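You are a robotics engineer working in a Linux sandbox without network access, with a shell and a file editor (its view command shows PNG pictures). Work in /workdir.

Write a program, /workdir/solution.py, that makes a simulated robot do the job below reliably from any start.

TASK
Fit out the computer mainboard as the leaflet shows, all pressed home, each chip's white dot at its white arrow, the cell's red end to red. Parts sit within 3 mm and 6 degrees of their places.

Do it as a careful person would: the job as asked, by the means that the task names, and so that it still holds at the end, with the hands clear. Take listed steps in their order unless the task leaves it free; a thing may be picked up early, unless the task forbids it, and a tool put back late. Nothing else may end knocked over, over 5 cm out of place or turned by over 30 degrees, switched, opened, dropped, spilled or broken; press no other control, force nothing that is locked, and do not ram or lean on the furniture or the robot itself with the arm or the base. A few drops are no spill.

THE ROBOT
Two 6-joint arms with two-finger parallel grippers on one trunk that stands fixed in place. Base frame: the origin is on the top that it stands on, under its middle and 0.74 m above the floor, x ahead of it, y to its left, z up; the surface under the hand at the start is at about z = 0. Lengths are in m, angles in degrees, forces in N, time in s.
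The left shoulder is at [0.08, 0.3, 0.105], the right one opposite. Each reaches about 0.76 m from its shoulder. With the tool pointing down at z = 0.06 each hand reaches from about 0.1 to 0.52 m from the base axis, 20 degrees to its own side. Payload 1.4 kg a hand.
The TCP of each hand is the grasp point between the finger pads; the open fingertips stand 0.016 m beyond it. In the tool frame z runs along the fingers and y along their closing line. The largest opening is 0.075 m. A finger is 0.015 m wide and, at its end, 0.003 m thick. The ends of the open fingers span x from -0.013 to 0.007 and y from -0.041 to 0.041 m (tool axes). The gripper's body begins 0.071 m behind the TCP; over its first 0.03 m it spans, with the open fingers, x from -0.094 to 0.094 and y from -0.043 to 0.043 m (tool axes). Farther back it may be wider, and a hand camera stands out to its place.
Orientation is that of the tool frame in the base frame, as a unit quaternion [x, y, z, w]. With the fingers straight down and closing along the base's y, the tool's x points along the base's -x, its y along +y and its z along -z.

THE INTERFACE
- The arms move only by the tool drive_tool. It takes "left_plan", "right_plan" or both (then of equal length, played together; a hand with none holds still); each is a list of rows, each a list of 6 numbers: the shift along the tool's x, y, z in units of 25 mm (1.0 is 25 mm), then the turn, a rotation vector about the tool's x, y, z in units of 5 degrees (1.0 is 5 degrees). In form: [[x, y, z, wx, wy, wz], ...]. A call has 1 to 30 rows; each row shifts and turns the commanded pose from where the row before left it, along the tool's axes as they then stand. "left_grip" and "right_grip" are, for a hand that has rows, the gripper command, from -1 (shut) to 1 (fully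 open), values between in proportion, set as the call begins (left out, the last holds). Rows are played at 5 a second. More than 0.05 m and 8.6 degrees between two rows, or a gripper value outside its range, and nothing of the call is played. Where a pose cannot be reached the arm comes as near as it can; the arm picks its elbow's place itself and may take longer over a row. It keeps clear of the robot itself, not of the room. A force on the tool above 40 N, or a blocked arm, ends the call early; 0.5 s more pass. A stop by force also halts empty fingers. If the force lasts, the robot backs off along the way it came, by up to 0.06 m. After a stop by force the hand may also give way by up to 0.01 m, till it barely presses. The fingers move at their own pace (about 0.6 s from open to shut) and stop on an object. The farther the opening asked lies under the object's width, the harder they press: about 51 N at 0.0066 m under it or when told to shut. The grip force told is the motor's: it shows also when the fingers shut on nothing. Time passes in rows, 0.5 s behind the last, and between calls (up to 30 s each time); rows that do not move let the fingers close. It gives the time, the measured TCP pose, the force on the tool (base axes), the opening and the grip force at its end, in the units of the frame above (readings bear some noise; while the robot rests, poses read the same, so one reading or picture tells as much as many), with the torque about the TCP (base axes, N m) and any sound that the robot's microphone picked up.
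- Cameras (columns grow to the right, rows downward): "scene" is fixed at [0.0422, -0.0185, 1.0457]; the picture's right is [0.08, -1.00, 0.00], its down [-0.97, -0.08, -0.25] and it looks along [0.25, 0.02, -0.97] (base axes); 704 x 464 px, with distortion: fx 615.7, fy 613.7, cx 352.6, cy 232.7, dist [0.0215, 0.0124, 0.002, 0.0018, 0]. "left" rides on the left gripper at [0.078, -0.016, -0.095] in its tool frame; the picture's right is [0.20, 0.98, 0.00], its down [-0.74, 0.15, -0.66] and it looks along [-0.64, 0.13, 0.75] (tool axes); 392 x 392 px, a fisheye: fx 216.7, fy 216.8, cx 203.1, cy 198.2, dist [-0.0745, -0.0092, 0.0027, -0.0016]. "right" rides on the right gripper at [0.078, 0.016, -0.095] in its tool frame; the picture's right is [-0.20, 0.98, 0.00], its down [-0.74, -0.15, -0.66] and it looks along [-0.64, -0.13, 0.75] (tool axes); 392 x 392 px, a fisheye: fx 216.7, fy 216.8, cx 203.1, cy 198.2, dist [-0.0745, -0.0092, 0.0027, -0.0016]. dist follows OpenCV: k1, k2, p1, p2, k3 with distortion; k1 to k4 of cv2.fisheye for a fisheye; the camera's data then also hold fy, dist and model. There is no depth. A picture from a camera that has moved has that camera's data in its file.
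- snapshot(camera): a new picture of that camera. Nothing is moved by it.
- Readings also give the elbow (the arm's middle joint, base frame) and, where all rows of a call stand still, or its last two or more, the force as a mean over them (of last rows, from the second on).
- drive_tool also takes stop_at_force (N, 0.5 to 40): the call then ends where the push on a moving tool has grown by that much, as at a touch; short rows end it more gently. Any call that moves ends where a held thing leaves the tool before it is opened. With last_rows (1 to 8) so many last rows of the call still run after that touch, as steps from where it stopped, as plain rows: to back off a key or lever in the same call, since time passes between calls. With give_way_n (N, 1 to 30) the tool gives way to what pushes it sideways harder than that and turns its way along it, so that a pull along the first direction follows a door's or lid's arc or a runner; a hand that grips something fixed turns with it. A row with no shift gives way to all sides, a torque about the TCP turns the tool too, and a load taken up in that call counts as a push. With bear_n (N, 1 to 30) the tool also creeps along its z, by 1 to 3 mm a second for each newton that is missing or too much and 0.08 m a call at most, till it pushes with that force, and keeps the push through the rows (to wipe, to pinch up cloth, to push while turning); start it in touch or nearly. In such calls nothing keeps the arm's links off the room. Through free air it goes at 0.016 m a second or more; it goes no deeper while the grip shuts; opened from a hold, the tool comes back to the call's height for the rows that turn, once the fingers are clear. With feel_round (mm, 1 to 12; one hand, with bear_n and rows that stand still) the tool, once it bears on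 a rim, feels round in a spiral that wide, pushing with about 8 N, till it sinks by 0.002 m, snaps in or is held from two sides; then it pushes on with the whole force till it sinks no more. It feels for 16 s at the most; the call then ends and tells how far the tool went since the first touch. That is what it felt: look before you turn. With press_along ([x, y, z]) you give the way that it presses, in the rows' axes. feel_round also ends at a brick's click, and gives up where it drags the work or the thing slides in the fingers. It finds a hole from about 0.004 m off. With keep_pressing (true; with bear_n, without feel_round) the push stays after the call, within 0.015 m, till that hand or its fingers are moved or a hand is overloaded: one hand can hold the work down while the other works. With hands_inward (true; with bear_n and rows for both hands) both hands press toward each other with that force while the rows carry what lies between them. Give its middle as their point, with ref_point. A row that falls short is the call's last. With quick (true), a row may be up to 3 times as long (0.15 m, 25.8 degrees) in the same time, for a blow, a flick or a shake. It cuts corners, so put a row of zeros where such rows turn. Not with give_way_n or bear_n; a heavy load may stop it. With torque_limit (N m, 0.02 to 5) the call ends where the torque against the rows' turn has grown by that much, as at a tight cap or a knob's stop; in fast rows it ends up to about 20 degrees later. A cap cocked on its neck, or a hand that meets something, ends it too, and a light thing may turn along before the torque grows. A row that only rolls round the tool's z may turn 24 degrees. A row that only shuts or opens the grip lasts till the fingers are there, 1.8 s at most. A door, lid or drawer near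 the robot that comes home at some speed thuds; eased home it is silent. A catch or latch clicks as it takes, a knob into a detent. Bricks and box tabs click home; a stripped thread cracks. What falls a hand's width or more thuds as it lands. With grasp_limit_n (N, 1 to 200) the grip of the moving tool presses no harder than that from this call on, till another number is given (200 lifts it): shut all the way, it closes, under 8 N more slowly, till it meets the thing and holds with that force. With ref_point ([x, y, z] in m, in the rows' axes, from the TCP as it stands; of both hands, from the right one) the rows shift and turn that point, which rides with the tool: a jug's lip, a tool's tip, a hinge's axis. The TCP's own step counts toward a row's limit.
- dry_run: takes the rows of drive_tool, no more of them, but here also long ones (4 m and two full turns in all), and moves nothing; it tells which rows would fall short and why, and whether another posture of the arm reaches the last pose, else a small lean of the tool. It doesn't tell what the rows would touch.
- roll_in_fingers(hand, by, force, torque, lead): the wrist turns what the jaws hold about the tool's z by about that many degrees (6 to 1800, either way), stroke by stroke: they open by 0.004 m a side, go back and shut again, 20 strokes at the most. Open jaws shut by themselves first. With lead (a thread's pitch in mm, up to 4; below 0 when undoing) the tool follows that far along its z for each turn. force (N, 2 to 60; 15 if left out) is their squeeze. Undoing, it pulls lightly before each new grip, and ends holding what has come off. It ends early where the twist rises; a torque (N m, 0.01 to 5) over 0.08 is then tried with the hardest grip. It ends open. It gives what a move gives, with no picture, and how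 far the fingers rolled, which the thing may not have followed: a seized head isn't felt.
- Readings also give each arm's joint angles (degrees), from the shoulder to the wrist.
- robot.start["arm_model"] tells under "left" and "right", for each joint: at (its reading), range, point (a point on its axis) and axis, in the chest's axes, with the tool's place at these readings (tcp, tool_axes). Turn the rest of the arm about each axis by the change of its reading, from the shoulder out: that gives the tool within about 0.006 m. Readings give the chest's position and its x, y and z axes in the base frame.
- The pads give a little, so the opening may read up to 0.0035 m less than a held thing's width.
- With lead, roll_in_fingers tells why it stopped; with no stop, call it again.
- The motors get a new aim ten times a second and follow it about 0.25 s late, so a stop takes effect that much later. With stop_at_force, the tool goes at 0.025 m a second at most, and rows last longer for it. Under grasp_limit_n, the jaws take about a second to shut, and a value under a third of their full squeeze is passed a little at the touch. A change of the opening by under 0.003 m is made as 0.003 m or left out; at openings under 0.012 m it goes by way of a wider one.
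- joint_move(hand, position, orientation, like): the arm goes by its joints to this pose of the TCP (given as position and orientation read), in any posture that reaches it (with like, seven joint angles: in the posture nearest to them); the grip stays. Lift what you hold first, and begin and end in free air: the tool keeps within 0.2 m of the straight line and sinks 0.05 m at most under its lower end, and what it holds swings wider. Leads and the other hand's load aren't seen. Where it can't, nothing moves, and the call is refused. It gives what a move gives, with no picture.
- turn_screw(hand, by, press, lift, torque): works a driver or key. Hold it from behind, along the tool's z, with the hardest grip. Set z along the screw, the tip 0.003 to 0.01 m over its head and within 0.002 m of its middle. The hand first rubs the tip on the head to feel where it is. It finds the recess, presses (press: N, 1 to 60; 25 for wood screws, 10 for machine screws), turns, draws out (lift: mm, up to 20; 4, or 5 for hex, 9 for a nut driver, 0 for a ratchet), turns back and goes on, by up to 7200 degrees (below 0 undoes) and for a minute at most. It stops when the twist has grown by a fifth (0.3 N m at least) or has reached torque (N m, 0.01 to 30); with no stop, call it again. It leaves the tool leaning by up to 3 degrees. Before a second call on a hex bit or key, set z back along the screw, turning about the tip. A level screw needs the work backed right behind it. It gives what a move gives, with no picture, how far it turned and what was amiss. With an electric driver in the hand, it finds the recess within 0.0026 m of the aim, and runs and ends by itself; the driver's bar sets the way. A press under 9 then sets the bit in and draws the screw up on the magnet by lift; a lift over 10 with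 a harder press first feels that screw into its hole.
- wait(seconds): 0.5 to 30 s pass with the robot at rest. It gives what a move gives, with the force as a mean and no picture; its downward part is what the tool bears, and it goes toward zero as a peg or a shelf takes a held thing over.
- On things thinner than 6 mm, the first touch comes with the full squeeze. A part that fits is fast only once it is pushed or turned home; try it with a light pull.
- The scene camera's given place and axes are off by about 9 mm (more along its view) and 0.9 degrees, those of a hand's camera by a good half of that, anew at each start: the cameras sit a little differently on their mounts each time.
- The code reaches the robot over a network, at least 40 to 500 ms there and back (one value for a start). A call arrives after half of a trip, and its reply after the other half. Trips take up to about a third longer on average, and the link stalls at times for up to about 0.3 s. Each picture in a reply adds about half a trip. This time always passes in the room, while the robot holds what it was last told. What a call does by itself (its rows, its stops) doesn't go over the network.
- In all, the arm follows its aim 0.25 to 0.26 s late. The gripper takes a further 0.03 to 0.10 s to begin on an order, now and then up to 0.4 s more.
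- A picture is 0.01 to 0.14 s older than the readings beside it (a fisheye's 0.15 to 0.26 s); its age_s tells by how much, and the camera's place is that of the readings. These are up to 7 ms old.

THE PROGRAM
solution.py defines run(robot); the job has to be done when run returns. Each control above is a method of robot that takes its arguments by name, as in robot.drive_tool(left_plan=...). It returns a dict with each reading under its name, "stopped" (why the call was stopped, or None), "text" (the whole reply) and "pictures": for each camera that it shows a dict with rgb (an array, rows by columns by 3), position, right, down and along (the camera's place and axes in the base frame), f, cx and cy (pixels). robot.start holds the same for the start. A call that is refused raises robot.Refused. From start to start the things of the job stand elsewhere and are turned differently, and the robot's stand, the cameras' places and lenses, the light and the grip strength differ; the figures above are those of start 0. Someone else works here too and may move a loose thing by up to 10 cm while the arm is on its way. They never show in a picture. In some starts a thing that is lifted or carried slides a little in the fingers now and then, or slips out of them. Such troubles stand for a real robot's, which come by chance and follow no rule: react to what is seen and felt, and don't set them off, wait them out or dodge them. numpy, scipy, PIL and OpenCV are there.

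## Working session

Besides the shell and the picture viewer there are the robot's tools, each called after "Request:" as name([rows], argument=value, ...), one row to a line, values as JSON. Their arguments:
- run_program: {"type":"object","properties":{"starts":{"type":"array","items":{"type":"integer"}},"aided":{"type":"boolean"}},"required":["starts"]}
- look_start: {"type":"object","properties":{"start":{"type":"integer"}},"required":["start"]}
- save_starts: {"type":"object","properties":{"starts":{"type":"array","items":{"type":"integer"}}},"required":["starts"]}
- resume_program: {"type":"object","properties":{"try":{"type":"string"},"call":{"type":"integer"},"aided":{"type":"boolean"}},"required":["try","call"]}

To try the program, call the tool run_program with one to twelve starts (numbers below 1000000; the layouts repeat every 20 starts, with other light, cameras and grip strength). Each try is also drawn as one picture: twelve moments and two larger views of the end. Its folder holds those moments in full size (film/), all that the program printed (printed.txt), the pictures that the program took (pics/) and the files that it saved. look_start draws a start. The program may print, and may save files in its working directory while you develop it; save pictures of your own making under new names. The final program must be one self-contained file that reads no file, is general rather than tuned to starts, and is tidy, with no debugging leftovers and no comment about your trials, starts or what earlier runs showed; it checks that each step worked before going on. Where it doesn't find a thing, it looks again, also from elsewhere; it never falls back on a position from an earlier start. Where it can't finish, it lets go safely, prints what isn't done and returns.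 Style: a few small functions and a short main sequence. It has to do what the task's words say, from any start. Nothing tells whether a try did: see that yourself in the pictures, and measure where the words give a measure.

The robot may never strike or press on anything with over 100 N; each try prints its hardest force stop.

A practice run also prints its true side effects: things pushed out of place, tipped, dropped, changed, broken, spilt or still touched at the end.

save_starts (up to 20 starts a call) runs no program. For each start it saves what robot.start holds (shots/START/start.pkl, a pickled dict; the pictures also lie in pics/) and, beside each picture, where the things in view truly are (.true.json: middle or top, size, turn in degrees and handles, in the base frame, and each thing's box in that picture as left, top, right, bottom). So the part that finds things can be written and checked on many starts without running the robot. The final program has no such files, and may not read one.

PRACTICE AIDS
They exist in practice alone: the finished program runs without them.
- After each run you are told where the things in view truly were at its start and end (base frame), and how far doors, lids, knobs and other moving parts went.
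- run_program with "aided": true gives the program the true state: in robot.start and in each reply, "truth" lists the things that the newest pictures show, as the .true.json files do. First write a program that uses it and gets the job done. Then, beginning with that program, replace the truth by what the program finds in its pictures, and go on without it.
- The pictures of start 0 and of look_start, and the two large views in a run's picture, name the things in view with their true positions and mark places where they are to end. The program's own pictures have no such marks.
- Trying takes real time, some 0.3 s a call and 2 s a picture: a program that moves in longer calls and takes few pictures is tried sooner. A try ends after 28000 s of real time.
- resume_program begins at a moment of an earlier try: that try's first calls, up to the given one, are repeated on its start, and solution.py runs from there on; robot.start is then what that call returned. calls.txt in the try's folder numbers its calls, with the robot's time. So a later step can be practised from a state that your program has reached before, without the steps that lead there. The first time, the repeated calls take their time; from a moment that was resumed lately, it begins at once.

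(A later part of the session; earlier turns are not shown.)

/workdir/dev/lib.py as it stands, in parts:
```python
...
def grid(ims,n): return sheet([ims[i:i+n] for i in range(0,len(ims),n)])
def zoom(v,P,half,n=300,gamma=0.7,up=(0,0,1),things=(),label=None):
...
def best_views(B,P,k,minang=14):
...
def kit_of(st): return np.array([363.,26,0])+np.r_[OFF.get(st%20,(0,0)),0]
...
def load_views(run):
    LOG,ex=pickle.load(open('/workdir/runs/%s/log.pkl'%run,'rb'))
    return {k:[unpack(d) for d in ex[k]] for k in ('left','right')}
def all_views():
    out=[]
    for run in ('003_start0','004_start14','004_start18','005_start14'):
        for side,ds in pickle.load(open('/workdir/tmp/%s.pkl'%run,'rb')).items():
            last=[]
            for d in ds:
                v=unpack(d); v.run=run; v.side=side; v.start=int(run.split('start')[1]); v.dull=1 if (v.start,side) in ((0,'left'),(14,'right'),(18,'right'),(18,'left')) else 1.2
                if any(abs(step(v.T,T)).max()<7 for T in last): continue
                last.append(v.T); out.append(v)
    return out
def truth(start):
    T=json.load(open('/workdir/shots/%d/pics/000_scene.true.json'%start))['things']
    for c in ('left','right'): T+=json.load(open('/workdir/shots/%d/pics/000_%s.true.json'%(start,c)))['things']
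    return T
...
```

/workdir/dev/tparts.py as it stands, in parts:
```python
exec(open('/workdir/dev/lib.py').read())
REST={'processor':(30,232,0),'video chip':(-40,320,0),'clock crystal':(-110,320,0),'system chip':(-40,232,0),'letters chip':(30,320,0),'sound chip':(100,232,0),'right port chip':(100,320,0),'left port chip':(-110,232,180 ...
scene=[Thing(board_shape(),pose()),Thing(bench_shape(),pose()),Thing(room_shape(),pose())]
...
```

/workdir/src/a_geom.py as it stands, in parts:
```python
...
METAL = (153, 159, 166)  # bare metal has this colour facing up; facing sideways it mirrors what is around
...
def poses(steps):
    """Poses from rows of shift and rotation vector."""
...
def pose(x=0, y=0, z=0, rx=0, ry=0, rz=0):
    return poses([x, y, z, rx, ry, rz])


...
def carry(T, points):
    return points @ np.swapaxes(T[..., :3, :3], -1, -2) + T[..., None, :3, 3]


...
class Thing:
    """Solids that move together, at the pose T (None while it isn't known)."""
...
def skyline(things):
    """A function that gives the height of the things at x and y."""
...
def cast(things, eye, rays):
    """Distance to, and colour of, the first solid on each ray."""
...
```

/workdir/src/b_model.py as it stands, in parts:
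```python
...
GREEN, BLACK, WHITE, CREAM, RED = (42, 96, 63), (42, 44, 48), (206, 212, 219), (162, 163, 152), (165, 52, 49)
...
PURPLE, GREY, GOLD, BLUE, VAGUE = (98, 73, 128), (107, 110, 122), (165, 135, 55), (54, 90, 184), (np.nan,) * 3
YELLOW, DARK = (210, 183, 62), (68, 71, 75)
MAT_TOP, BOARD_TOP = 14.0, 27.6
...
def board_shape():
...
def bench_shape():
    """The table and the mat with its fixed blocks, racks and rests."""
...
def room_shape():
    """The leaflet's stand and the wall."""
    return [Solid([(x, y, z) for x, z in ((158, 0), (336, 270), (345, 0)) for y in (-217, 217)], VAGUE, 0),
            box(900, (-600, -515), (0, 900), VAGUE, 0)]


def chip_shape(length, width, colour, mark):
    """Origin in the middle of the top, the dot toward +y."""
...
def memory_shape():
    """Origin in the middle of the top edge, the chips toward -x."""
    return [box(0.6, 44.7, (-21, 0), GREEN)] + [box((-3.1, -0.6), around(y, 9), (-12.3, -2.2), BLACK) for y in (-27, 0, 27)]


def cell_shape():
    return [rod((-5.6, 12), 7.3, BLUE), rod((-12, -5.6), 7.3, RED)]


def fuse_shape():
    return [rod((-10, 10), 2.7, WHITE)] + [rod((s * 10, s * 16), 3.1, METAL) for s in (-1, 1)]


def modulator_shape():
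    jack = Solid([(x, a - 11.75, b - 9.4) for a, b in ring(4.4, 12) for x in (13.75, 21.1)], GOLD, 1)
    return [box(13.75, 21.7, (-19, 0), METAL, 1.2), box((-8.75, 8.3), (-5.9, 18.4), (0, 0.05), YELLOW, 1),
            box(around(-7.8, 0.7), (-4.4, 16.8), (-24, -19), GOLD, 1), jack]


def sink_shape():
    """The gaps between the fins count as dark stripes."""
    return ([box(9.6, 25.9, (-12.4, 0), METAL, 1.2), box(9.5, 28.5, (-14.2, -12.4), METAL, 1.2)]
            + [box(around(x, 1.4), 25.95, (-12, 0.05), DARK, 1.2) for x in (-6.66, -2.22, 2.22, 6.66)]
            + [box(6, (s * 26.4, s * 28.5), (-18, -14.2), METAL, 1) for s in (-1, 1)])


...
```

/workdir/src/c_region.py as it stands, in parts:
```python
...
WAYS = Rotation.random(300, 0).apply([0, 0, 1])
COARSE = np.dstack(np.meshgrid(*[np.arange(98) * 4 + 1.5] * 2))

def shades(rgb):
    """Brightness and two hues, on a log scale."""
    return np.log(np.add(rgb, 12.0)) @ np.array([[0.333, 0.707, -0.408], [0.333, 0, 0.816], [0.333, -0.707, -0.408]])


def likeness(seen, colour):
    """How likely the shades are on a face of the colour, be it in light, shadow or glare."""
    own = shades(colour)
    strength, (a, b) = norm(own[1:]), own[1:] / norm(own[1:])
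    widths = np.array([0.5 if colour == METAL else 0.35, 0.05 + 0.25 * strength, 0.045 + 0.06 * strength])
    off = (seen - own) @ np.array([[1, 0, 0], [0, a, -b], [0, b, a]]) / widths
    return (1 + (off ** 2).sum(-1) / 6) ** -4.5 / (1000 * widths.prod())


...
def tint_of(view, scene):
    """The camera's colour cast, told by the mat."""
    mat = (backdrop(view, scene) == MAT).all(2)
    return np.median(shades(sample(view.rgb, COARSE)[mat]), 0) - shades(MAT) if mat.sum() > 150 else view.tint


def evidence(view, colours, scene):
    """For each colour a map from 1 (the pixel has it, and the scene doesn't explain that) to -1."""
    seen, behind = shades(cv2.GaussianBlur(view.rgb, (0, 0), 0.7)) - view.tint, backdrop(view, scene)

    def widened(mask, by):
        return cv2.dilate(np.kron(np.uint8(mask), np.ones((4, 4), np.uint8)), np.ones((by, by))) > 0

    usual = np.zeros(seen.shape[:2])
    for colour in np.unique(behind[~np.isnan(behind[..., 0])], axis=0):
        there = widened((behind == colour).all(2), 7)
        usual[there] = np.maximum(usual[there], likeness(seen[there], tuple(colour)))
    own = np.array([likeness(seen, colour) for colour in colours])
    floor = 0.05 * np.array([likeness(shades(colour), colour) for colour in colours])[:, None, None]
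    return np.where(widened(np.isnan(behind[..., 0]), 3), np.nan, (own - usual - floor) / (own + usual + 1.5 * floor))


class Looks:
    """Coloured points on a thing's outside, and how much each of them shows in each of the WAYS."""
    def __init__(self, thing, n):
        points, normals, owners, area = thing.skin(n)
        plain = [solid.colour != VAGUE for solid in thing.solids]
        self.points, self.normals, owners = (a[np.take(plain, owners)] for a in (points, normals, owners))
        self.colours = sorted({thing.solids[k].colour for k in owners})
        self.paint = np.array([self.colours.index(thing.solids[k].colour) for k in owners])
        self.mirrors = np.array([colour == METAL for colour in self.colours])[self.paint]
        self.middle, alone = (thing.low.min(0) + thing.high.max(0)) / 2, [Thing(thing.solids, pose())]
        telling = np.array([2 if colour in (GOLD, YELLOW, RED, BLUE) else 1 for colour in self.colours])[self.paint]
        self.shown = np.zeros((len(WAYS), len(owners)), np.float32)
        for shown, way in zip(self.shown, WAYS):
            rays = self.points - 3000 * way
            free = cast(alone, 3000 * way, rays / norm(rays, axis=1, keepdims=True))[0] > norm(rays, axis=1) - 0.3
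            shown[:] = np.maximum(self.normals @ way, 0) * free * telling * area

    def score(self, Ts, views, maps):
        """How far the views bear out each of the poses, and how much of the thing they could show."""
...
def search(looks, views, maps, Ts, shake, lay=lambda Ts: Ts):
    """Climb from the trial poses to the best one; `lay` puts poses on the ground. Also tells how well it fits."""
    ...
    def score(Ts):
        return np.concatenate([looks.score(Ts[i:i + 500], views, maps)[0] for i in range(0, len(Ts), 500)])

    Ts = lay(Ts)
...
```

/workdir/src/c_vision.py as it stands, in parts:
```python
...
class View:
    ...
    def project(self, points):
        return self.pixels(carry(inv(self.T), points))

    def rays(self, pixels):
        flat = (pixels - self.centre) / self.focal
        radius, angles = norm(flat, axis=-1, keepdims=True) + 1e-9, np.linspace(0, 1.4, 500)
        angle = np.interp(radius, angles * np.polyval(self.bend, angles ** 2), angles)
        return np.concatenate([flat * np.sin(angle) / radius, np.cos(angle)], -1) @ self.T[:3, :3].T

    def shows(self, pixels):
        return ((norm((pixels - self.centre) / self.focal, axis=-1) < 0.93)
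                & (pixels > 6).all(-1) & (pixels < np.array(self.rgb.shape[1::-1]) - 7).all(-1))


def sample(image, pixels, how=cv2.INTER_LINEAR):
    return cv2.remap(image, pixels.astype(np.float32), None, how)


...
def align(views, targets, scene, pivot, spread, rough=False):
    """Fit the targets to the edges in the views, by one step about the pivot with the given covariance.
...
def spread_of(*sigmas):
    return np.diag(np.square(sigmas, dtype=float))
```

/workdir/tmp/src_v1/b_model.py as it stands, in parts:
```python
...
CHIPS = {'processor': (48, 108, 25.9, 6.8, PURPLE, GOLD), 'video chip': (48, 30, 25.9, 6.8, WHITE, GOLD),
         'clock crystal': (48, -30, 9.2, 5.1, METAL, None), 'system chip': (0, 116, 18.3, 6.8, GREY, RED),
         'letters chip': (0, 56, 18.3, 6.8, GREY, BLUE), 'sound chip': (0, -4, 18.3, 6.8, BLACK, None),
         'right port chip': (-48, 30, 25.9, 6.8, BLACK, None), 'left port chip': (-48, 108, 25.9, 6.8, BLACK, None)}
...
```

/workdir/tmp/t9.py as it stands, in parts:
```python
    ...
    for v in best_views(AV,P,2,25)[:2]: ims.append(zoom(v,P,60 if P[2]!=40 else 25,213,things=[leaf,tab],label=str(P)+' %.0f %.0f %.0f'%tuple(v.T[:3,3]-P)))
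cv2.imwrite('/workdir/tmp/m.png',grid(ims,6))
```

```bash
cd /workdir; cat > dev/tdot.py <<'E'
exec(open('/workdir/dev/lib.py').read())
REST={'processor':(30,232,0),'video chip':(-40,320,0),'clock crystal':(-110,320,0),'system chip':(-40,232,0),'letters chip':(30,320,0),'sound chip':(100,232,0),'right port chip':(100,320,0),'left port chip':(-110,232,180)}
scene=[Thing(board_shape(),pose()),Thing(bench_shape(),pose()),Thing(room_shape(),pose())]
AV=[v for v in all_views() if v.fit>.5 and v.side=='left' and v.run[:3]!='005']
ims=[]
for n in ('video chip','clock crystal','system chip'):
    L=CHIPS[n][2]; T=pose(REST[n][0],REST[n][1]+.3,28.8,rz=REST[n][2]); print(n)
    for run in ('003_start0','004_start14','004_start18'):
        for v in best_views([v for v in AV if v.run==run],T[:3,3],4,5):
            c=Thing(chip_shape(*CHIPS[n][2:]),T); off=align([v],[c],scene+[c],T,spread_of(1,1,.1,.1,.1,1))[0]; T2=T@poses(off)
            g=np.stack(np.meshgrid(np.linspace(-28,28,225),np.linspace(-8,8,65)),-1); P=np.dstack([g[...,1],g[...,0],0*g[...,0]])
            im=sample(v.rgb,v.project(carry(T2,P.reshape(-1,3))).reshape(65,225,2),cv2.INTER_CUBIC)
            m=np.median(im[20:45,int(112-4*L+4):int(112+4*L-4)]); im=np.clip(128+(im/m-1)*500,0,255)[...,::-1].astype(np.uint8).copy()
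            cv2.putText(im,'%s %.0f m%.0f'%(run[9:],norm(v.T[:3,3]-T[:3,3]),m),(2,10),0,.35,(0,255,255)); ims.append(im)
cv2.imwrite('tmp/m.png',cv2.resize(grid(ims,4),None,fx=1.5,fy=1.5))
E
python dev/tdot.py
```

```text
video chip
clock crystal
system chip
```

View /workdir/tmp/m.png

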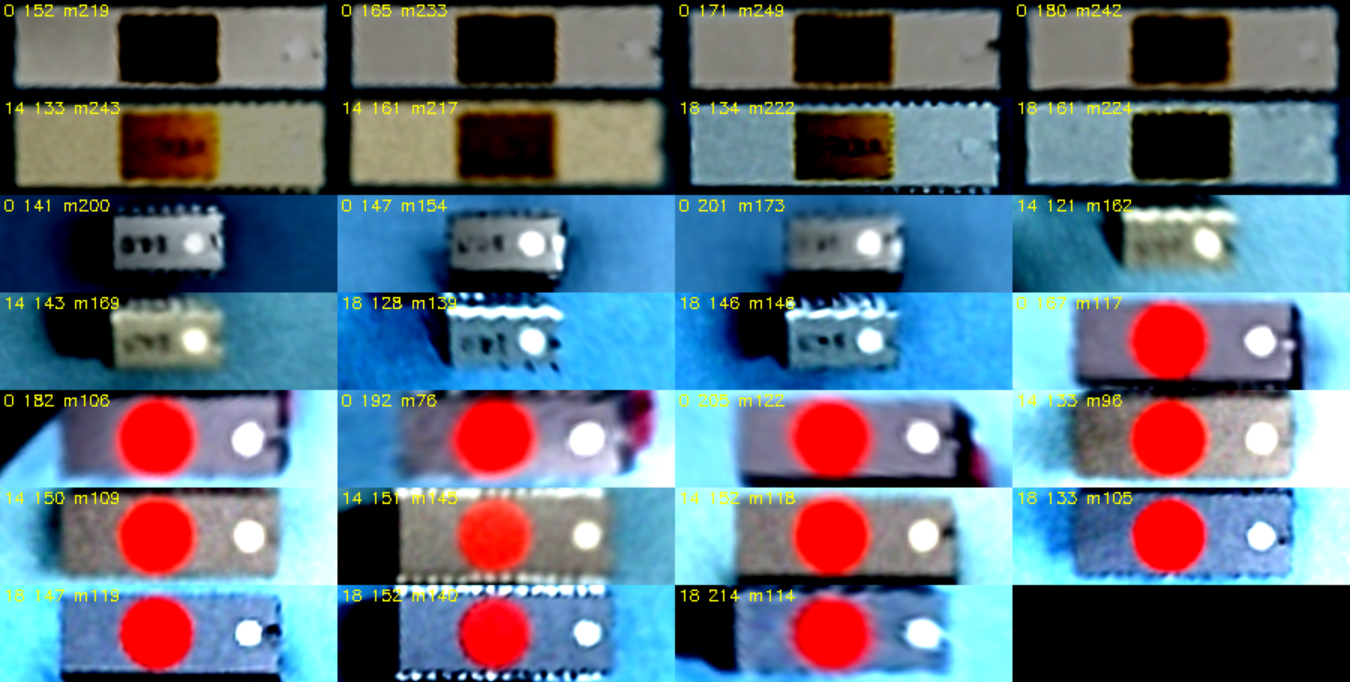

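```bash
cd /workdir; cat > dev/tdot.py <<'E'
exec(open('/workdir/dev/lib.py').read())
REST={'processor':(30,232,0),'video chip':(-40,320,0),'clock crystal':(-110,320,0),'system chip':(-40,232,0),'letters chip':(30,320,0),'sound chip':(100,232,0),'right port chip':(100,320,0),'left port chip':(-110,232,180)}
scene=[Thing(board_shape(),pose()),Thing(bench_shape(),pose()),Thing(room_shape(),pose())]
AV=[v for v in all_views() if v.fit>.5 and v.side=='left' and v.run[:3]!='005']
for run in ('006_start0','006_start14','007_start3','007_start7'):
    for v in load_views(run)['left']: v.run=run; AV.append(v)
def prof(v,T,L):
    ys=np.arange(-7.5,0.6,0.5); xs=np.array([-3.8,-3,-.6,0,.6,3,3.8]); out=[]
    for s in (1,-1):
        P=np.array([(x,s*(L+y),0) for y in ys for x in xs]); px=v.project(carry(T,P)).reshape(len(ys),len(xs),2)
        if not v.shows(px).all() or (cast(v.hand,v.T[:3,3],v.rays(px).reshape(-1,3))[0]<300).any(): out.append(None); continue
        b=np.log(sample(v.rgb,px,cv2.INTER_CUBIC).mean(2)+12); out.append(100*(b[:,2:5].mean(1)-b[:,[0,1,5,6]].mean(1)))
    return out
np.set_printoptions(precision=0,linewidth=200)
n='video chip'; L=CHIPS[n][2]; T=pose(REST[n][0],REST[n][1]+.3,28.8,rz=REST[n][2])
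for v in AV:
    if norm(v.T[:3,3]-T[:3,3])>200: continue
    c=Thing(chip_shape(*CHIPS[n][2:]),T); off,_,fit,cnt=align([v],[c],scene+[c],T,spread_of(1,1,.1,.1,.1,1)); 
    if fit<.5 or cnt<15: continue
    p=prof(v,T@poses(off),L)
    print(v.run,(v.T[:3,3]-T[:3,3]),*['dot %4.1f notch %5.1f %5.1f|'%(q[3:8].mean(),q[11:14].mean(),q[13:16].mean()) if q is not None else ' '*28 for q in p])
E
python dev/tdot.py
```

```text
003_start0 [-87. -10. 140.] dot  2.6 notch -10.2 -14.2| dot  0.2 notch   0.6  -0.3|
003_start0 [ 90.  29. 142.] dot  0.7 notch -15.6 -18.8| dot -0.1 notch  -0.3  -0.6|
003_start0 [-47.  33. 141.] dot  3.1 notch  -2.7   0.9| dot  0.5 notch   0.6   2.1|
003_start0 [ 23.  33. 176.] dot  2.5 notch   0.3   2.6| dot  0.4 notch   0.3   1.9|
004_start14 [-36. -47. 121.]                              dot  0.2 notch   0.1   0.1|
004_start14 [ 22.  12. 131.] dot  0.5 notch  -1.0  -4.2| dot  0.5 notch  -0.5  -1.1|
004_start14 [-149.  -63.   67.]                              dot  3.1 notch   1.8   3.2|
004_start14 [-118.  -62.  119.]                              dot  0.6 notch  -0.5  -1.9|
004_start14 [-41. -62. 143.] dot  1.4 notch  -4.0  -8.6| dot  0.0 notch  -0.9   0.2|
004_start18 [ 16.   8. 133.] dot  3.7 notch  -7.4 -10.4| dot  1.1 notch   0.9  -3.6|
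004_start18 [-121.  -64.  121.]                              dot -0.1 notch   0.4  -2.4|
004_start18 [-153.  -64.   73.]                              dot -2.2 notch   1.7   2.9|
004_start18 [-45. -62. 141.] dot  2.5 notch  -6.1 -18.9| dot  0.0 notch   1.4  -1.6|
006_start0 [-44. -48. 131.]                              dot  0.1 notch   0.0   0.4|
006_start0 [-45. -50. 102.]                              dot -0.1 notch  -0.3   0.0|
006_start0 [-14.  -6. 152.] dot  1.1 notch  -2.5  -6.7| dot -0.0 notch   0.0   1.2|
006_start0 [-14.  -8. 122.]                              dot  0.1 notch   0.2  -0.2|
006_start0 [-15.  -7. 113.]                              dot  0.1 notch  -0.1   0.0|
006_start0 [-15.  -8. 141.] dot -0.0 notch  -1.5  -6.3| dot -0.2 notch  -0.1   0.7|
006_start0 [ 57.  -9. 150.]                              dot  0.0 notch   0.3   1.6|
006_start0 [ 55.  -7. 121.]                              dot -0.0 notch  -0.0   1.0|
006_start0 [ 55.  -8. 112.]                              dot -0.0 notch  -0.6   1.5|
006_start0 [ 57.  -8. 137.]                              dot  0.0 notch   0.3   1.0|
006_start0 [ 55.  79. 152.] dot  3.0 notch -10.6  -7.5| dot -0.1 notch  -1.3  -7.5|
006_start0 [ 56.  81. 122.] dot  0.4 notch  -7.8 -10.7| dot  0.0 notch  -0.2  -6.1|
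006_start0 [ 56.  81. 114.] dot -0.0 notch  -7.5  -6.1| dot  0.1 notch  -2.1  -2.4|
006_start0 [ 57.  79. 142.] dot  2.5 notch -12.5  -9.5| dot -0.3 notch  -1.1  -5.1|
006_start0 [-13.  81. 153.] dot  2.3 notch  -1.8   3.7| dot -1.6 notch  -1.5   5.5|
006_start0 [-14.  81. 122.] dot  7.1 notch  -4.3   3.2| dot  3.4 notch   5.2   7.1|
006_start0 [-14.  81. 113.] dot  7.6 notch  -1.9   1.9| dot  2.8 notch  -0.9  -4.7|
006_start14 [-55. -74. 167.] dot  0.1 notch  -2.4  -4.8| dot  0.0 notch   0.1  -0.5|
006_start14 [-10.  -9. 138.] dot  0.5 notch  -2.5  -6.8| dot -0.3 notch   0.7  -0.6|
006_start14 [-10. -10. 111.]                              dot  0.6 notch   0.2  -0.6|
006_start14 [-11. -11. 101.]                              dot  0.2 notch  -0.3   0.4|
006_start14 [-10. -10. 129.]                              dot  0.0 notch   0.1  -0.0|
006_start14 [ 59. -10. 110.]                              dot -0.8 notch  -0.7   2.8|
006_start14 [ 58. -10. 100.]                              dot  0.2 notch   0.1   0.5|
006_start14 [ 59. -11. 128.]                              dot  0.4 notch   0.2   2.5|
006_start14 [ 60.  77. 137.] dot  1.6 notch  -9.7  -8.5| dot  0.0 notch  -1.2   0.4|
006_start14 [ 59.  78. 110.] dot  2.2 notch  -8.0  -8.0| dot -0.3 notch  -0.7   0.2|
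006_start14 [ 59.  77. 100.] dot  1.3 notch -14.2 -13.5| dot  0.0 notch  -0.3   1.8|
006_start14 [ 59.  77. 129.] dot  1.2 notch  -8.2  -8.2| dot  0.7 notch  -0.9   1.0|
006_start14 [-10.  78. 138.] dot  1.7 notch  -0.6   2.8| dot -2.0 notch  -4.7  -9.5|
006_start14 [-11.  78. 109.] dot  4.5 notch  -0.9   2.2| dot  1.7 notch   3.0  -1.7|
006_start14 [-11.  77. 100.] dot  5.6 notch  -4.8  -2.3| dot  2.8 notch   1.7  -0.9|
007_start3 [-62. -79. 171.] dot  1.6 notch  -3.8 -12.5| dot -0.1 notch   0.6   0.2|
007_start3 [-19.  -7. 149.] dot  2.7 notch  -2.3  -8.3| dot  0.0 notch   0.7   0.4|
007_start3 [-19.  -8. 121.] dot  2.6 notch  -8.0 -17.4| dot -0.1 notch   0.1   1.0|
007_start3 [-17.  -7. 135.] dot  2.9 notch  -3.3  -9.3| dot  0.0 notch   0.1   1.3|
007_start3 [ 55.  -7. 151.]                              dot  0.4 notch   0.3   1.1|
007_start3 [ 53.  -7. 124.]                              dot  0.1 notch   0.2   2.3|
007_start3 [ 53.  -7. 135.]                              dot  0.3 notch  -0.5   0.4|
007_start3 [ 55.  79. 147.] dot  2.9 notch -10.0  -7.2| dot  0.5 notch   3.0   2.2|
007_start3 [ 52.  79. 119.] dot  3.1 notch -15.8 -18.7| dot -0.3 notch   0.8   6.6|
007_start3 [ 51.  80. 133.] dot  2.9 notch -12.2 -11.6| dot  0.1 notch   0.9  -4.6|
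007_start7 [-13.  -5. 156.] dot  2.9 notch  -1.7  -7.9| dot  0.2 notch  -0.1  -0.7|
007_start7 [-13.  -7. 126.] dot  2.4 notch  -3.6 -14.4| dot  0.2 notch  -0.0   0.5|
007_start7 [-19.  -8. 141.] dot  2.5 notch  -2.5  -9.2| dot  0.3 notch   0.4  -0.1|
007_start7 [ 54.  -6. 158.] dot  2.2 notch  -9.2 -14.2| dot  0.4 notch  -0.2   0.9|
007_start7 [ 56.  -7. 132.]                              dot  0.1 notch  -0.1  -0.7|
007_start7 [ 52.  -7. 139.]                              dot  0.4 notch   0.4   1.6|
007_start7 [ 58.  82. 156.] dot  3.0 notch  -6.5  -7.9| dot  0.5 notch  -1.5  -4.4|
007_start7 [ 56.  82. 129.] dot  3.4 notch -11.9 -15.7| dot  0.2 notch   4.1   1.5|
007_start7 [ 53.  80. 141.] dot  2.2 notch  -5.7  -6.7| dot -0.5 notch   0.7   6.0|
007_start7 [25. 14. 70.]                              dot  0.4 notch  -0.8  -0.1|
```

```bash
cd /workdir; cat >> src/c_region.py <<'E'
def lying(thing, looks, views, scene, centre, radius):
    """The likeliest pose of a thing that lies any way up within the radius of the centre, and how well that fits."""
    rng, n = np.random.default_rng(0), 6000
    ground, maps = skyline(scene), [evidence(view, looks.colours, scene) for view in views]
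    places = np.array([(*(centre[:2] + d), 0) for d in product(np.arange(-radius, radius + 1, 3.0), repeat=2)])
    places[:, 2] = ground(places) + np.ptp(thing.corners, axis=0).min() / 2
    signs = np.zeros(len(places))
    for view, values in zip(views, maps):
        x, y = np.clip(view.project(places), 0, 391).astype(int).T
        signs += cv2.blur(np.nan_to_num(values).max(0), (7, 7))[y, x]
    odds = np.maximum(signs, 0) ** 2 * (places[:, 2] < 70) + 1e-6
    places = places[rng.choice(len(places), n, p=odds / odds.sum())]
    tilts = np.c_[np.zeros((n, 3)), rng.normal(size=(n, 2)) * rng.choice([1, 10, 22], (n, 1)), np.zeros(n)]
    Ts = (poses(np.c_[places, np.zeros((n, 2)), rng.uniform(-180, 180, n)]) @ poses(tilts)
          @ FACES[rng.choice(6, n, p=[0.4, 0.15, 0.15, 0.05, 0.05, 0.2])] @ pose(*-looks.middle))
    support = np.vstack([looks.points[:150], thing.corners[:8], thing.corners[ConvexHull(thing.corners).vertices]])

    def lay(Ts):
        points = carry(Ts, support)
        Ts[:, 2, 3] += (ground(points) - points[..., 2]).max(1)
        return Ts

    return search(looks, views, maps, Ts, [3, 3, 0, 7, 7, 8], lay)


E
python - <<'E'
s=open('/workdir/src/c_region.py').read()
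s=s.replace("COARSE = ","FACES = poses([(0, 0, 0, *turn, 0) for turn in ((0, 0), (0, 90), (0, -90), (90, 0), (-90, 0), (0, 180))])\nCOARSE = ",1)
open('/workdir/src/c_region.py','w').write(s)
E
cat > dev/tloose.py <<'E'
exec(open('/workdir/dev/lib.py').read())
REST={'processor':(30,232,0),'video chip':(-40,320,0),'clock crystal':(-110,320,0),'system chip':(-40,232,0),'letters chip':(30,320,0),'sound chip':(100,232,0),'right port chip':(100,320,0),'left port chip':(-110,232,180)}
def scene_at(dy):
    scene=[Thing(board_shape(),pose()),Thing(bench_shape(),pose())]
    for i in range(4): scene.append(Thing(memory_shape(),pose(-1-39.08*i,-255.7,14,ry=-3.57)@pose(z=21)))
    scene+=[Thing(cell_shape(),pose(114.7,-235.5,26.9)),Thing(fuse_shape(),pose(118.3,-320.9,27.3))]
    for t in scene: t.T=pose(y=dy)@t.T
    return scene+[Thing(room_shape(),pose())]
TH={'modulator can':Thing(modulator_shape()),'heat sink':Thing(sink_shape())}; LK={n:Looks(t,400) for n,t in TH.items()}
AV=all_views(); ims=[]
for run,st in (('007_start3',3),('007_start7',7),('',0),('',14),('',18)):
    scene=scene_at({7:54,3:4}.get(st,0))
    for n,th in TH.items():
        t=[t for t in truth(st) if t['name']==n][0]; c=np.array(t['centre'])*1000-kit_of(st)
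        if n[0]=='m' and st==7: c[1]+=54
        V=[v for v in load_views(run)['right'] if v.tag==n] if run else best_views([v for v in AV if v.start==st and v.side=='right'],c,3)
        if not V: continue
        for v in V: v.tint=tint_of(v,scene)
        for W in (V[:1],V[-1:],V[:3]):
            t0=time.time(); T,q=lying(th,LK[n],W,scene,c+[30,20,0],120); th.T=T
            piv=T@pose(*LK[n].middle); off,_,fit,cnt=align(W,[th],scene+[th],piv,spread_of(2,2,2,3,3,3)); th.T=piv@poses(off)@inv(piv)@T
            print(st,n,len(W),'q %.2f'%q,(carry(th.T,LK[n].middle[None])[0]-c).round(),'yaw %.0f/%.0f tilt %.0f/%.0f'%(np.degrees(np.arctan2(-th.T[1,1],-th.T[0,1])),t['yaw'],np.degrees(np.arccos(th.T[2,2])),t['tilt']),'fit %.2f %d'%(fit,cnt),off,'%.1fs'%(time.time()-t0))
            ims.append(zoom(W[0],c,42,220,things=[th],label='%d %d q%.2f'%(st,len(W),q)))
        scene.append(Thing(th.solids,th.T))
cv2.imwrite('tmp/m.png',grid(ims,6))
E
python dev/tloose.py
```

```text
3 modulator can 1 q 0.50 [-0. -7.  1.] yaw -133/-131 tilt 165/180 fit 0.52 80 [ 0.76  2.4   2.22 -0.45  0.17 -2.41] 0.5s
3 modulator can 1 q 0.48 [-0. -9.  5.] yaw -133/-131 tilt 163/180 fit 0.41 49 [-0.73  1.9   1.17 -0.01 -3.55 -0.14] 0.5s
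3 modulator can 3 q 0.50 [-1. -6.  0.] yaw -131/-131 tilt 178/180 fit 0.61 218 [ 0.75  1.54  1.3   1.12  5.2  -2.23] 1.2s
3 heat sink 1 q 0.64 [ 2. -2. -1.] yaw -104/-105 tilt 8/4 fit 0.83 362 [-0.68  1.29 -1.31 -0.75  1.72 -0.78] 0.3s
3 heat sink 1 q 0.53 [-5. -6.  7.] yaw 71/-105 tilt 9/4 fit 0.92 353 [-0.25 -0.41 -0.41 -5.11 -1.76  0.88] 0.3s
3 heat sink 3 q 0.65 [ 2. -1. -2.] yaw -105/-105 tilt 5/4 fit 0.89 1151 [-0.62  3.8  -2.28 -3.68  2.89 -0.37] 0.7s
7 modulator can 1 q 0.63 [-3. -2.  3.] yaw 100/101 tilt 9/13 fit 0.77 168 [ 0.27 -2.14 -1.08 -5.25 -5.22  0.25] 0.4s
7 modulator can 1 q 0.41 [-2. -5.  2.] yaw 93/101 tilt 11/13 fit 0.42 91 [-0.2   0.63 -0.77 -0.6  -1.71  1.33] 0.4s
7 modulator can 3 q 0.49 [-0.  1. -2.] yaw 102/101 tilt 13/13 fit 0.50 316 [-0.14 -1.19 -3.36 -1.23 -3.61 -1.25] 1.1s
7 heat sink 1 q 0.77 [ 1. -2. -0.] yaw 84/84 tilt 86/90 fit 0.88 97 [-0.53  1.11 -0.02 -0.26  0.1   1.1 ] 0.2s
7 heat sink 1 q 0.68 [-1. -3.  6.] yaw -104/84 tilt 74/90 fit 0.71 46 [ 1.07 -0.44 -1.33  1.19 -0.04 -0.37] 0.2s
7 heat sink 3 q 0.59 [ 3. -2.  2.] yaw 81/84 tilt 84/90 fit 0.31 84 [-0.91 -0.77  0.46 -0.72  0.52  0.52] 0.6s
0 modulator can 1 q 0.62 [ 0. -2.  2.] yaw -176/-175 tilt 12/21 fit 0.65 185 [-1.25  0.95 -1.87  2.1   0.6  -1.61] 0.4s
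0 modulator can 1 q 0.56 [-0. -1.  1.] yaw -177/-175 tilt 22/21 fit 0.81 164 [ 0.54  0.38 -0.13  0.56  3.73  0.96] 0.4s
0 modulator can 3 q 0.53 [ 1. -1.  1.] yaw -175/-175 tilt 23/21 fit 0.85 551 [-0.52 -1.35 -1.01 -4.37  4.73 -4.48] 1.1s
0 heat sink 1 q 0.61 [5. 4. 4.] yaw -140/-139 tilt 132/15 fit 0.38 38 [ 0.34  0.83  0.71 -1.88 -0.08 -0.84] 0.3s
0 heat sink 1 q 0.73 [3. 1. 6.] yaw -154/-139 tilt 148/15 fit 0.87 45 [-0.29 -0.02  0.17  0.55 -0.02  0.8 ] 0.3s
0 heat sink 3 q 0.64 [1. 1. 5.] yaw -139/-139 tilt 166/15 fit 0.81 332 [-0.66 -0.27 -2.64 -0.26  1.8   1.71] 0.7s
14 modulator can 1 q 0.59 [ 2. -1.  1.] yaw 41/39 tilt 37/26 fit 0.75 163 [ 0.27  1.24 -1.5   4.36 -4.41  0.16] 0.4s
14 modulator can 1 q 0.55 [ 0. -1.  1.] yaw 40/39 tilt 26/26 fit 0.97 199 [ 0.54  0.28  0.13  1.55 -2.06 -4.02] 0.4s
14 modulator can 3 q 0.54 [ 1. -1.  2.] yaw 39/39 tilt 26/26 fit 0.90 592 [ 1.25 -0.02  1.55  0.9  -6.1  -3.04] 1.1s
14 heat sink 1 q 0.52 [-0.  1.  2.] yaw -22/-21 tilt 3/0 fit 0.95 291 [-0.37  1.81  0.46 -0.28  2.64 -0.02] 0.3s
14 heat sink 1 q 0.42 [-4. -2.  8.] yaw 153/-21 tilt 110/0 fit 0.71 40 [ 0.07  0.08 -0.08  0.3   0.08 -0.  ] 0.2s
14 heat sink 3 q 0.46 [-0.  4.  7.] yaw -21/-21 tilt 99/0 fit 0.61 103 [ 3.79  0.67 -0.33  2.56  0.89  1.07] 0.6s
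18 modulator can 1 q 0.67 [ 1. -2. -1.] yaw 88/87 tilt 18/13 fit 0.89 192 [ 0.03  1.3  -1.99  1.42  1.49 -2.21] 0.4s
18 modulator can 1 q 0.44 [-0.  0.  1.] yaw 90/87 tilt 14/13 fit 0.73 146 [ 0.4   0.34 -0.44 -2.99  4.52 -2.5 ] 0.4s
18 modulator can 3 q 0.61 [-0. -1.  0.] yaw 88/87 tilt 15/13 fit 0.76 500 [-0.19  0.53 -0.13  1.41  1.04 -2.64] 1.1s
18 heat sink 1 q 0.66 [-9.  1. 18.] yaw 24/45 tilt 49/0 fit 0.44 236 [-1.91 -0.63 -3.68  4.33  3.5  -3.76] 0.3s
18 heat sink 1 q 0.46 [ 1. -5.  3.] yaw -142/45 tilt 96/0 fit 0.96 51 [1.13 1.91 0.43 5.08 0.21 4.38] 0.3s
18 heat sink 3 q 0.61 [ 1. -2.  5.] yaw -135/45 tilt 52/0 fit 0.68 147 [-1.67  0.74  0.88 -0.7   0.25 -1.48] 0.6s
```

View /workdir/tmp/m.png

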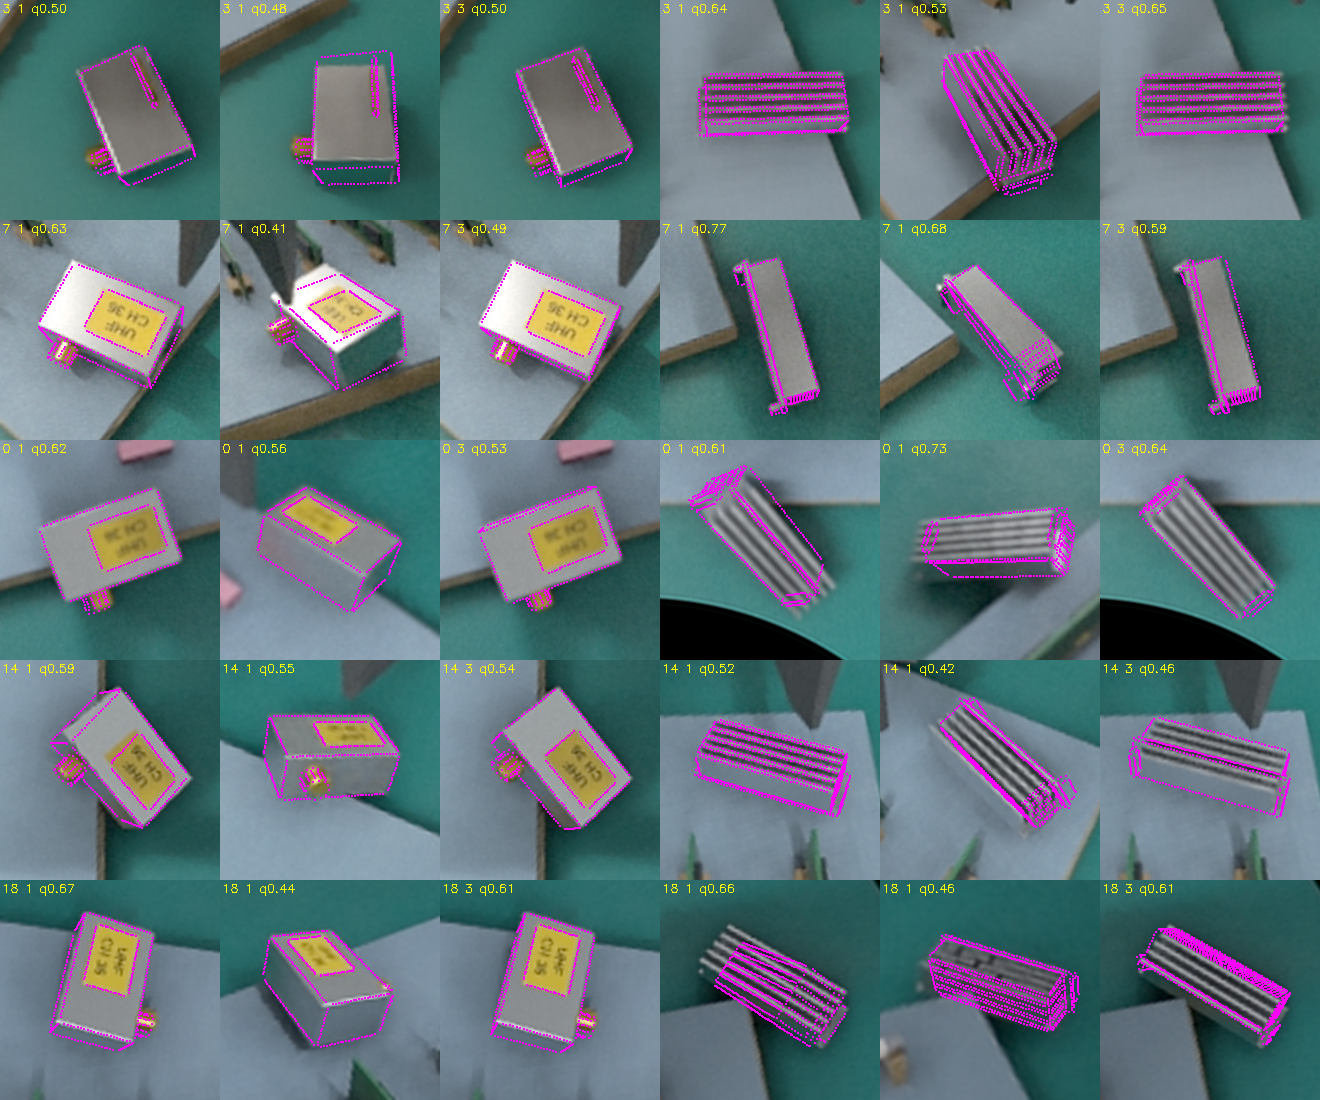

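```bash
cd /workdir; python - <<'E'
s=open('/workdir/src/c_region.py').read()
s=s.replace("""    own = np.array([likeness(seen, colour) for colour in colours])
    floor = 0.05 * np.array([likeness(shades(colour), colour) for colour in colours])[:, None, None]
    return np.where(widened(np.isnan(behind[..., 0]), 3), np.nan, (own - usual - floor) / (own + usual + 1.5 * floor))
""","""    maps = []
    for colour in colours:
        own, floor = likeness(seen, colour), 0.05 * likeness(shades(colour), colour)
        maps.append((own - usual - floor) / (own + usual + 1.5 * floor))
        if colour == GAPS:
            grooves = cv2.morphologyEx(np.float32(seen[..., 0]), cv2.MORPH_BLACKHAT, np.ones((7, 7)))
            maps[-1] = np.clip(cv2.blur(grooves, (5, 5)) / 0.05 - 1.5, -1, maps[-1])
    return np.where(widened(np.isnan(behind[..., 0]), 3), np.nan, maps)
""")
s=s.replace("(GOLD, YELLOW, RED, BLUE)","(GOLD, YELLOW, RED, BLUE, GAPS)")
s=s.replace("0.5 if colour == METAL else","0.5 if colour in (METAL, GAPS) else")
s=s.replace("""        return np.concatenate([looks.score(Ts[i:i + 500], views, maps)[0] for i in range(0, len(Ts), 500)])
""","""        totals = np.concatenate([looks.score(Ts[i:i + 500], views, maps)[0] for i in range(0, len(Ts), 500)])
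        return totals * 0.985 ** carry(Ts, looks.middle[None])[:, 0, 2]
""")
open('/workdir/src/c_region.py','w').write(s)
s=open('/workdir/src/b_model.py').read()
s=s.replace("YELLOW, DARK = (210, 183, 62), (68, 71, 75)","YELLOW, GAPS = (210, 183, 62), (84, 88, 92)").replace("DARK","GAPS")
open('/workdir/src/b_model.py','w').write(s)
E
python dev/tloose.py | grep heat
```

```text
3 heat sink 1 q 0.68 [ 2. -3. -2.] yaw -105/-105 tilt 6/4 fit 0.83 361 [-0.67  1.81 -2.24  0.17  2.76 -0.66] 0.2s
3 heat sink 1 q 0.59 [-4. -5.  6.] yaw 71/-105 tilt 7/4 fit 0.94 360 [-0.38 -0.41 -0.73 -5.12 -2.34 -0.17] 0.2s
3 heat sink 3 q 0.64 [ 2. -1. -2.] yaw -105/-105 tilt 5/4 fit 0.89 1151 [-0.61  3.62 -2.2  -3.42  3.04  0.03] 0.6s
7 heat sink 1 q 0.70 [ 1. -2. -1.] yaw 84/84 tilt 86/90 fit 0.88 97 [-0.43  1.09  0.1  -0.58  0.11  0.95] 0.3s
7 heat sink 1 q 0.63 [ 2. -4.  2.] yaw 83/84 tilt 161/90 fit 0.81 47 [ 0.15  0.71  0.78  0.63 -0.07  1.33] 0.3s
7 heat sink 3 q 0.64 [ 1. -2.  3.] yaw -97/84 tilt 103/90 fit 0.61 105 [-0.43 -0.2  -0.29 -5.54 -2.79 -0.74] 0.6s
0 heat sink 1 q 0.76 [4. 2. 4.] yaw -140/-139 tilt 34/15 fit 0.88 378 [-1.02 -0.69 -6.18 -4.96 -2.16 -1.32] 0.2s
0 heat sink 1 q 0.69 [-8. 10. -5.] yaw 50/-139 tilt 117/15 fit 0.74 46 [-0.42 -0.96  2.21  6.78 -0.73  1.53] 0.2s
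0 heat sink 3 q 0.71 [-1. -1. -1.] yaw -139/-139 tilt 15/15 fit 0.95 836 [-1.02  0.05 -1.01  1.2   0.21 -2.32] 0.6s
14 heat sink 1 q 0.58 [-0.  1.  3.] yaw -23/-21 tilt 3/0 fit 0.94 290 [-0.45  0.98  0.58 -0.63  2.15 -0.18] 0.2s
14 heat sink 1 q 0.59 [ 2. -0.  1.] yaw -21/-21 tilt 2/0 fit 0.97 323 [-0.07 -1.01  0.5  -0.57  0.2  -1.45] 0.2s
14 heat sink 3 q 0.52 [-1. -0.  1.] yaw -21/-21 tilt 0/0 fit 0.94 1025 [-0.27  2.08  0.93 -0.16  0.17 -1.38] 0.6s
18 heat sink 1 q 0.78 [ 2. -3.  1.] yaw 43/45 tilt 14/0 fit 0.97 304 [-1.34  0.36 -3.19 -0.65 -4.47 -0.48] 0.2s
18 heat sink 1 q 0.47 [-2. -5.  5.] yaw 34/45 tilt 172/0 fit 0.91 43 [ 0.96 -0.06 -1.18  0.08  0.2   0.03] 0.2s
18 heat sink 3 q 0.65 [ 1. -1.  1.] yaw 45/45 tilt 1/0 fit 0.90 197 [-1.48  0.94  0.42 -0.69 -0.96  0.09] 0.6s
```

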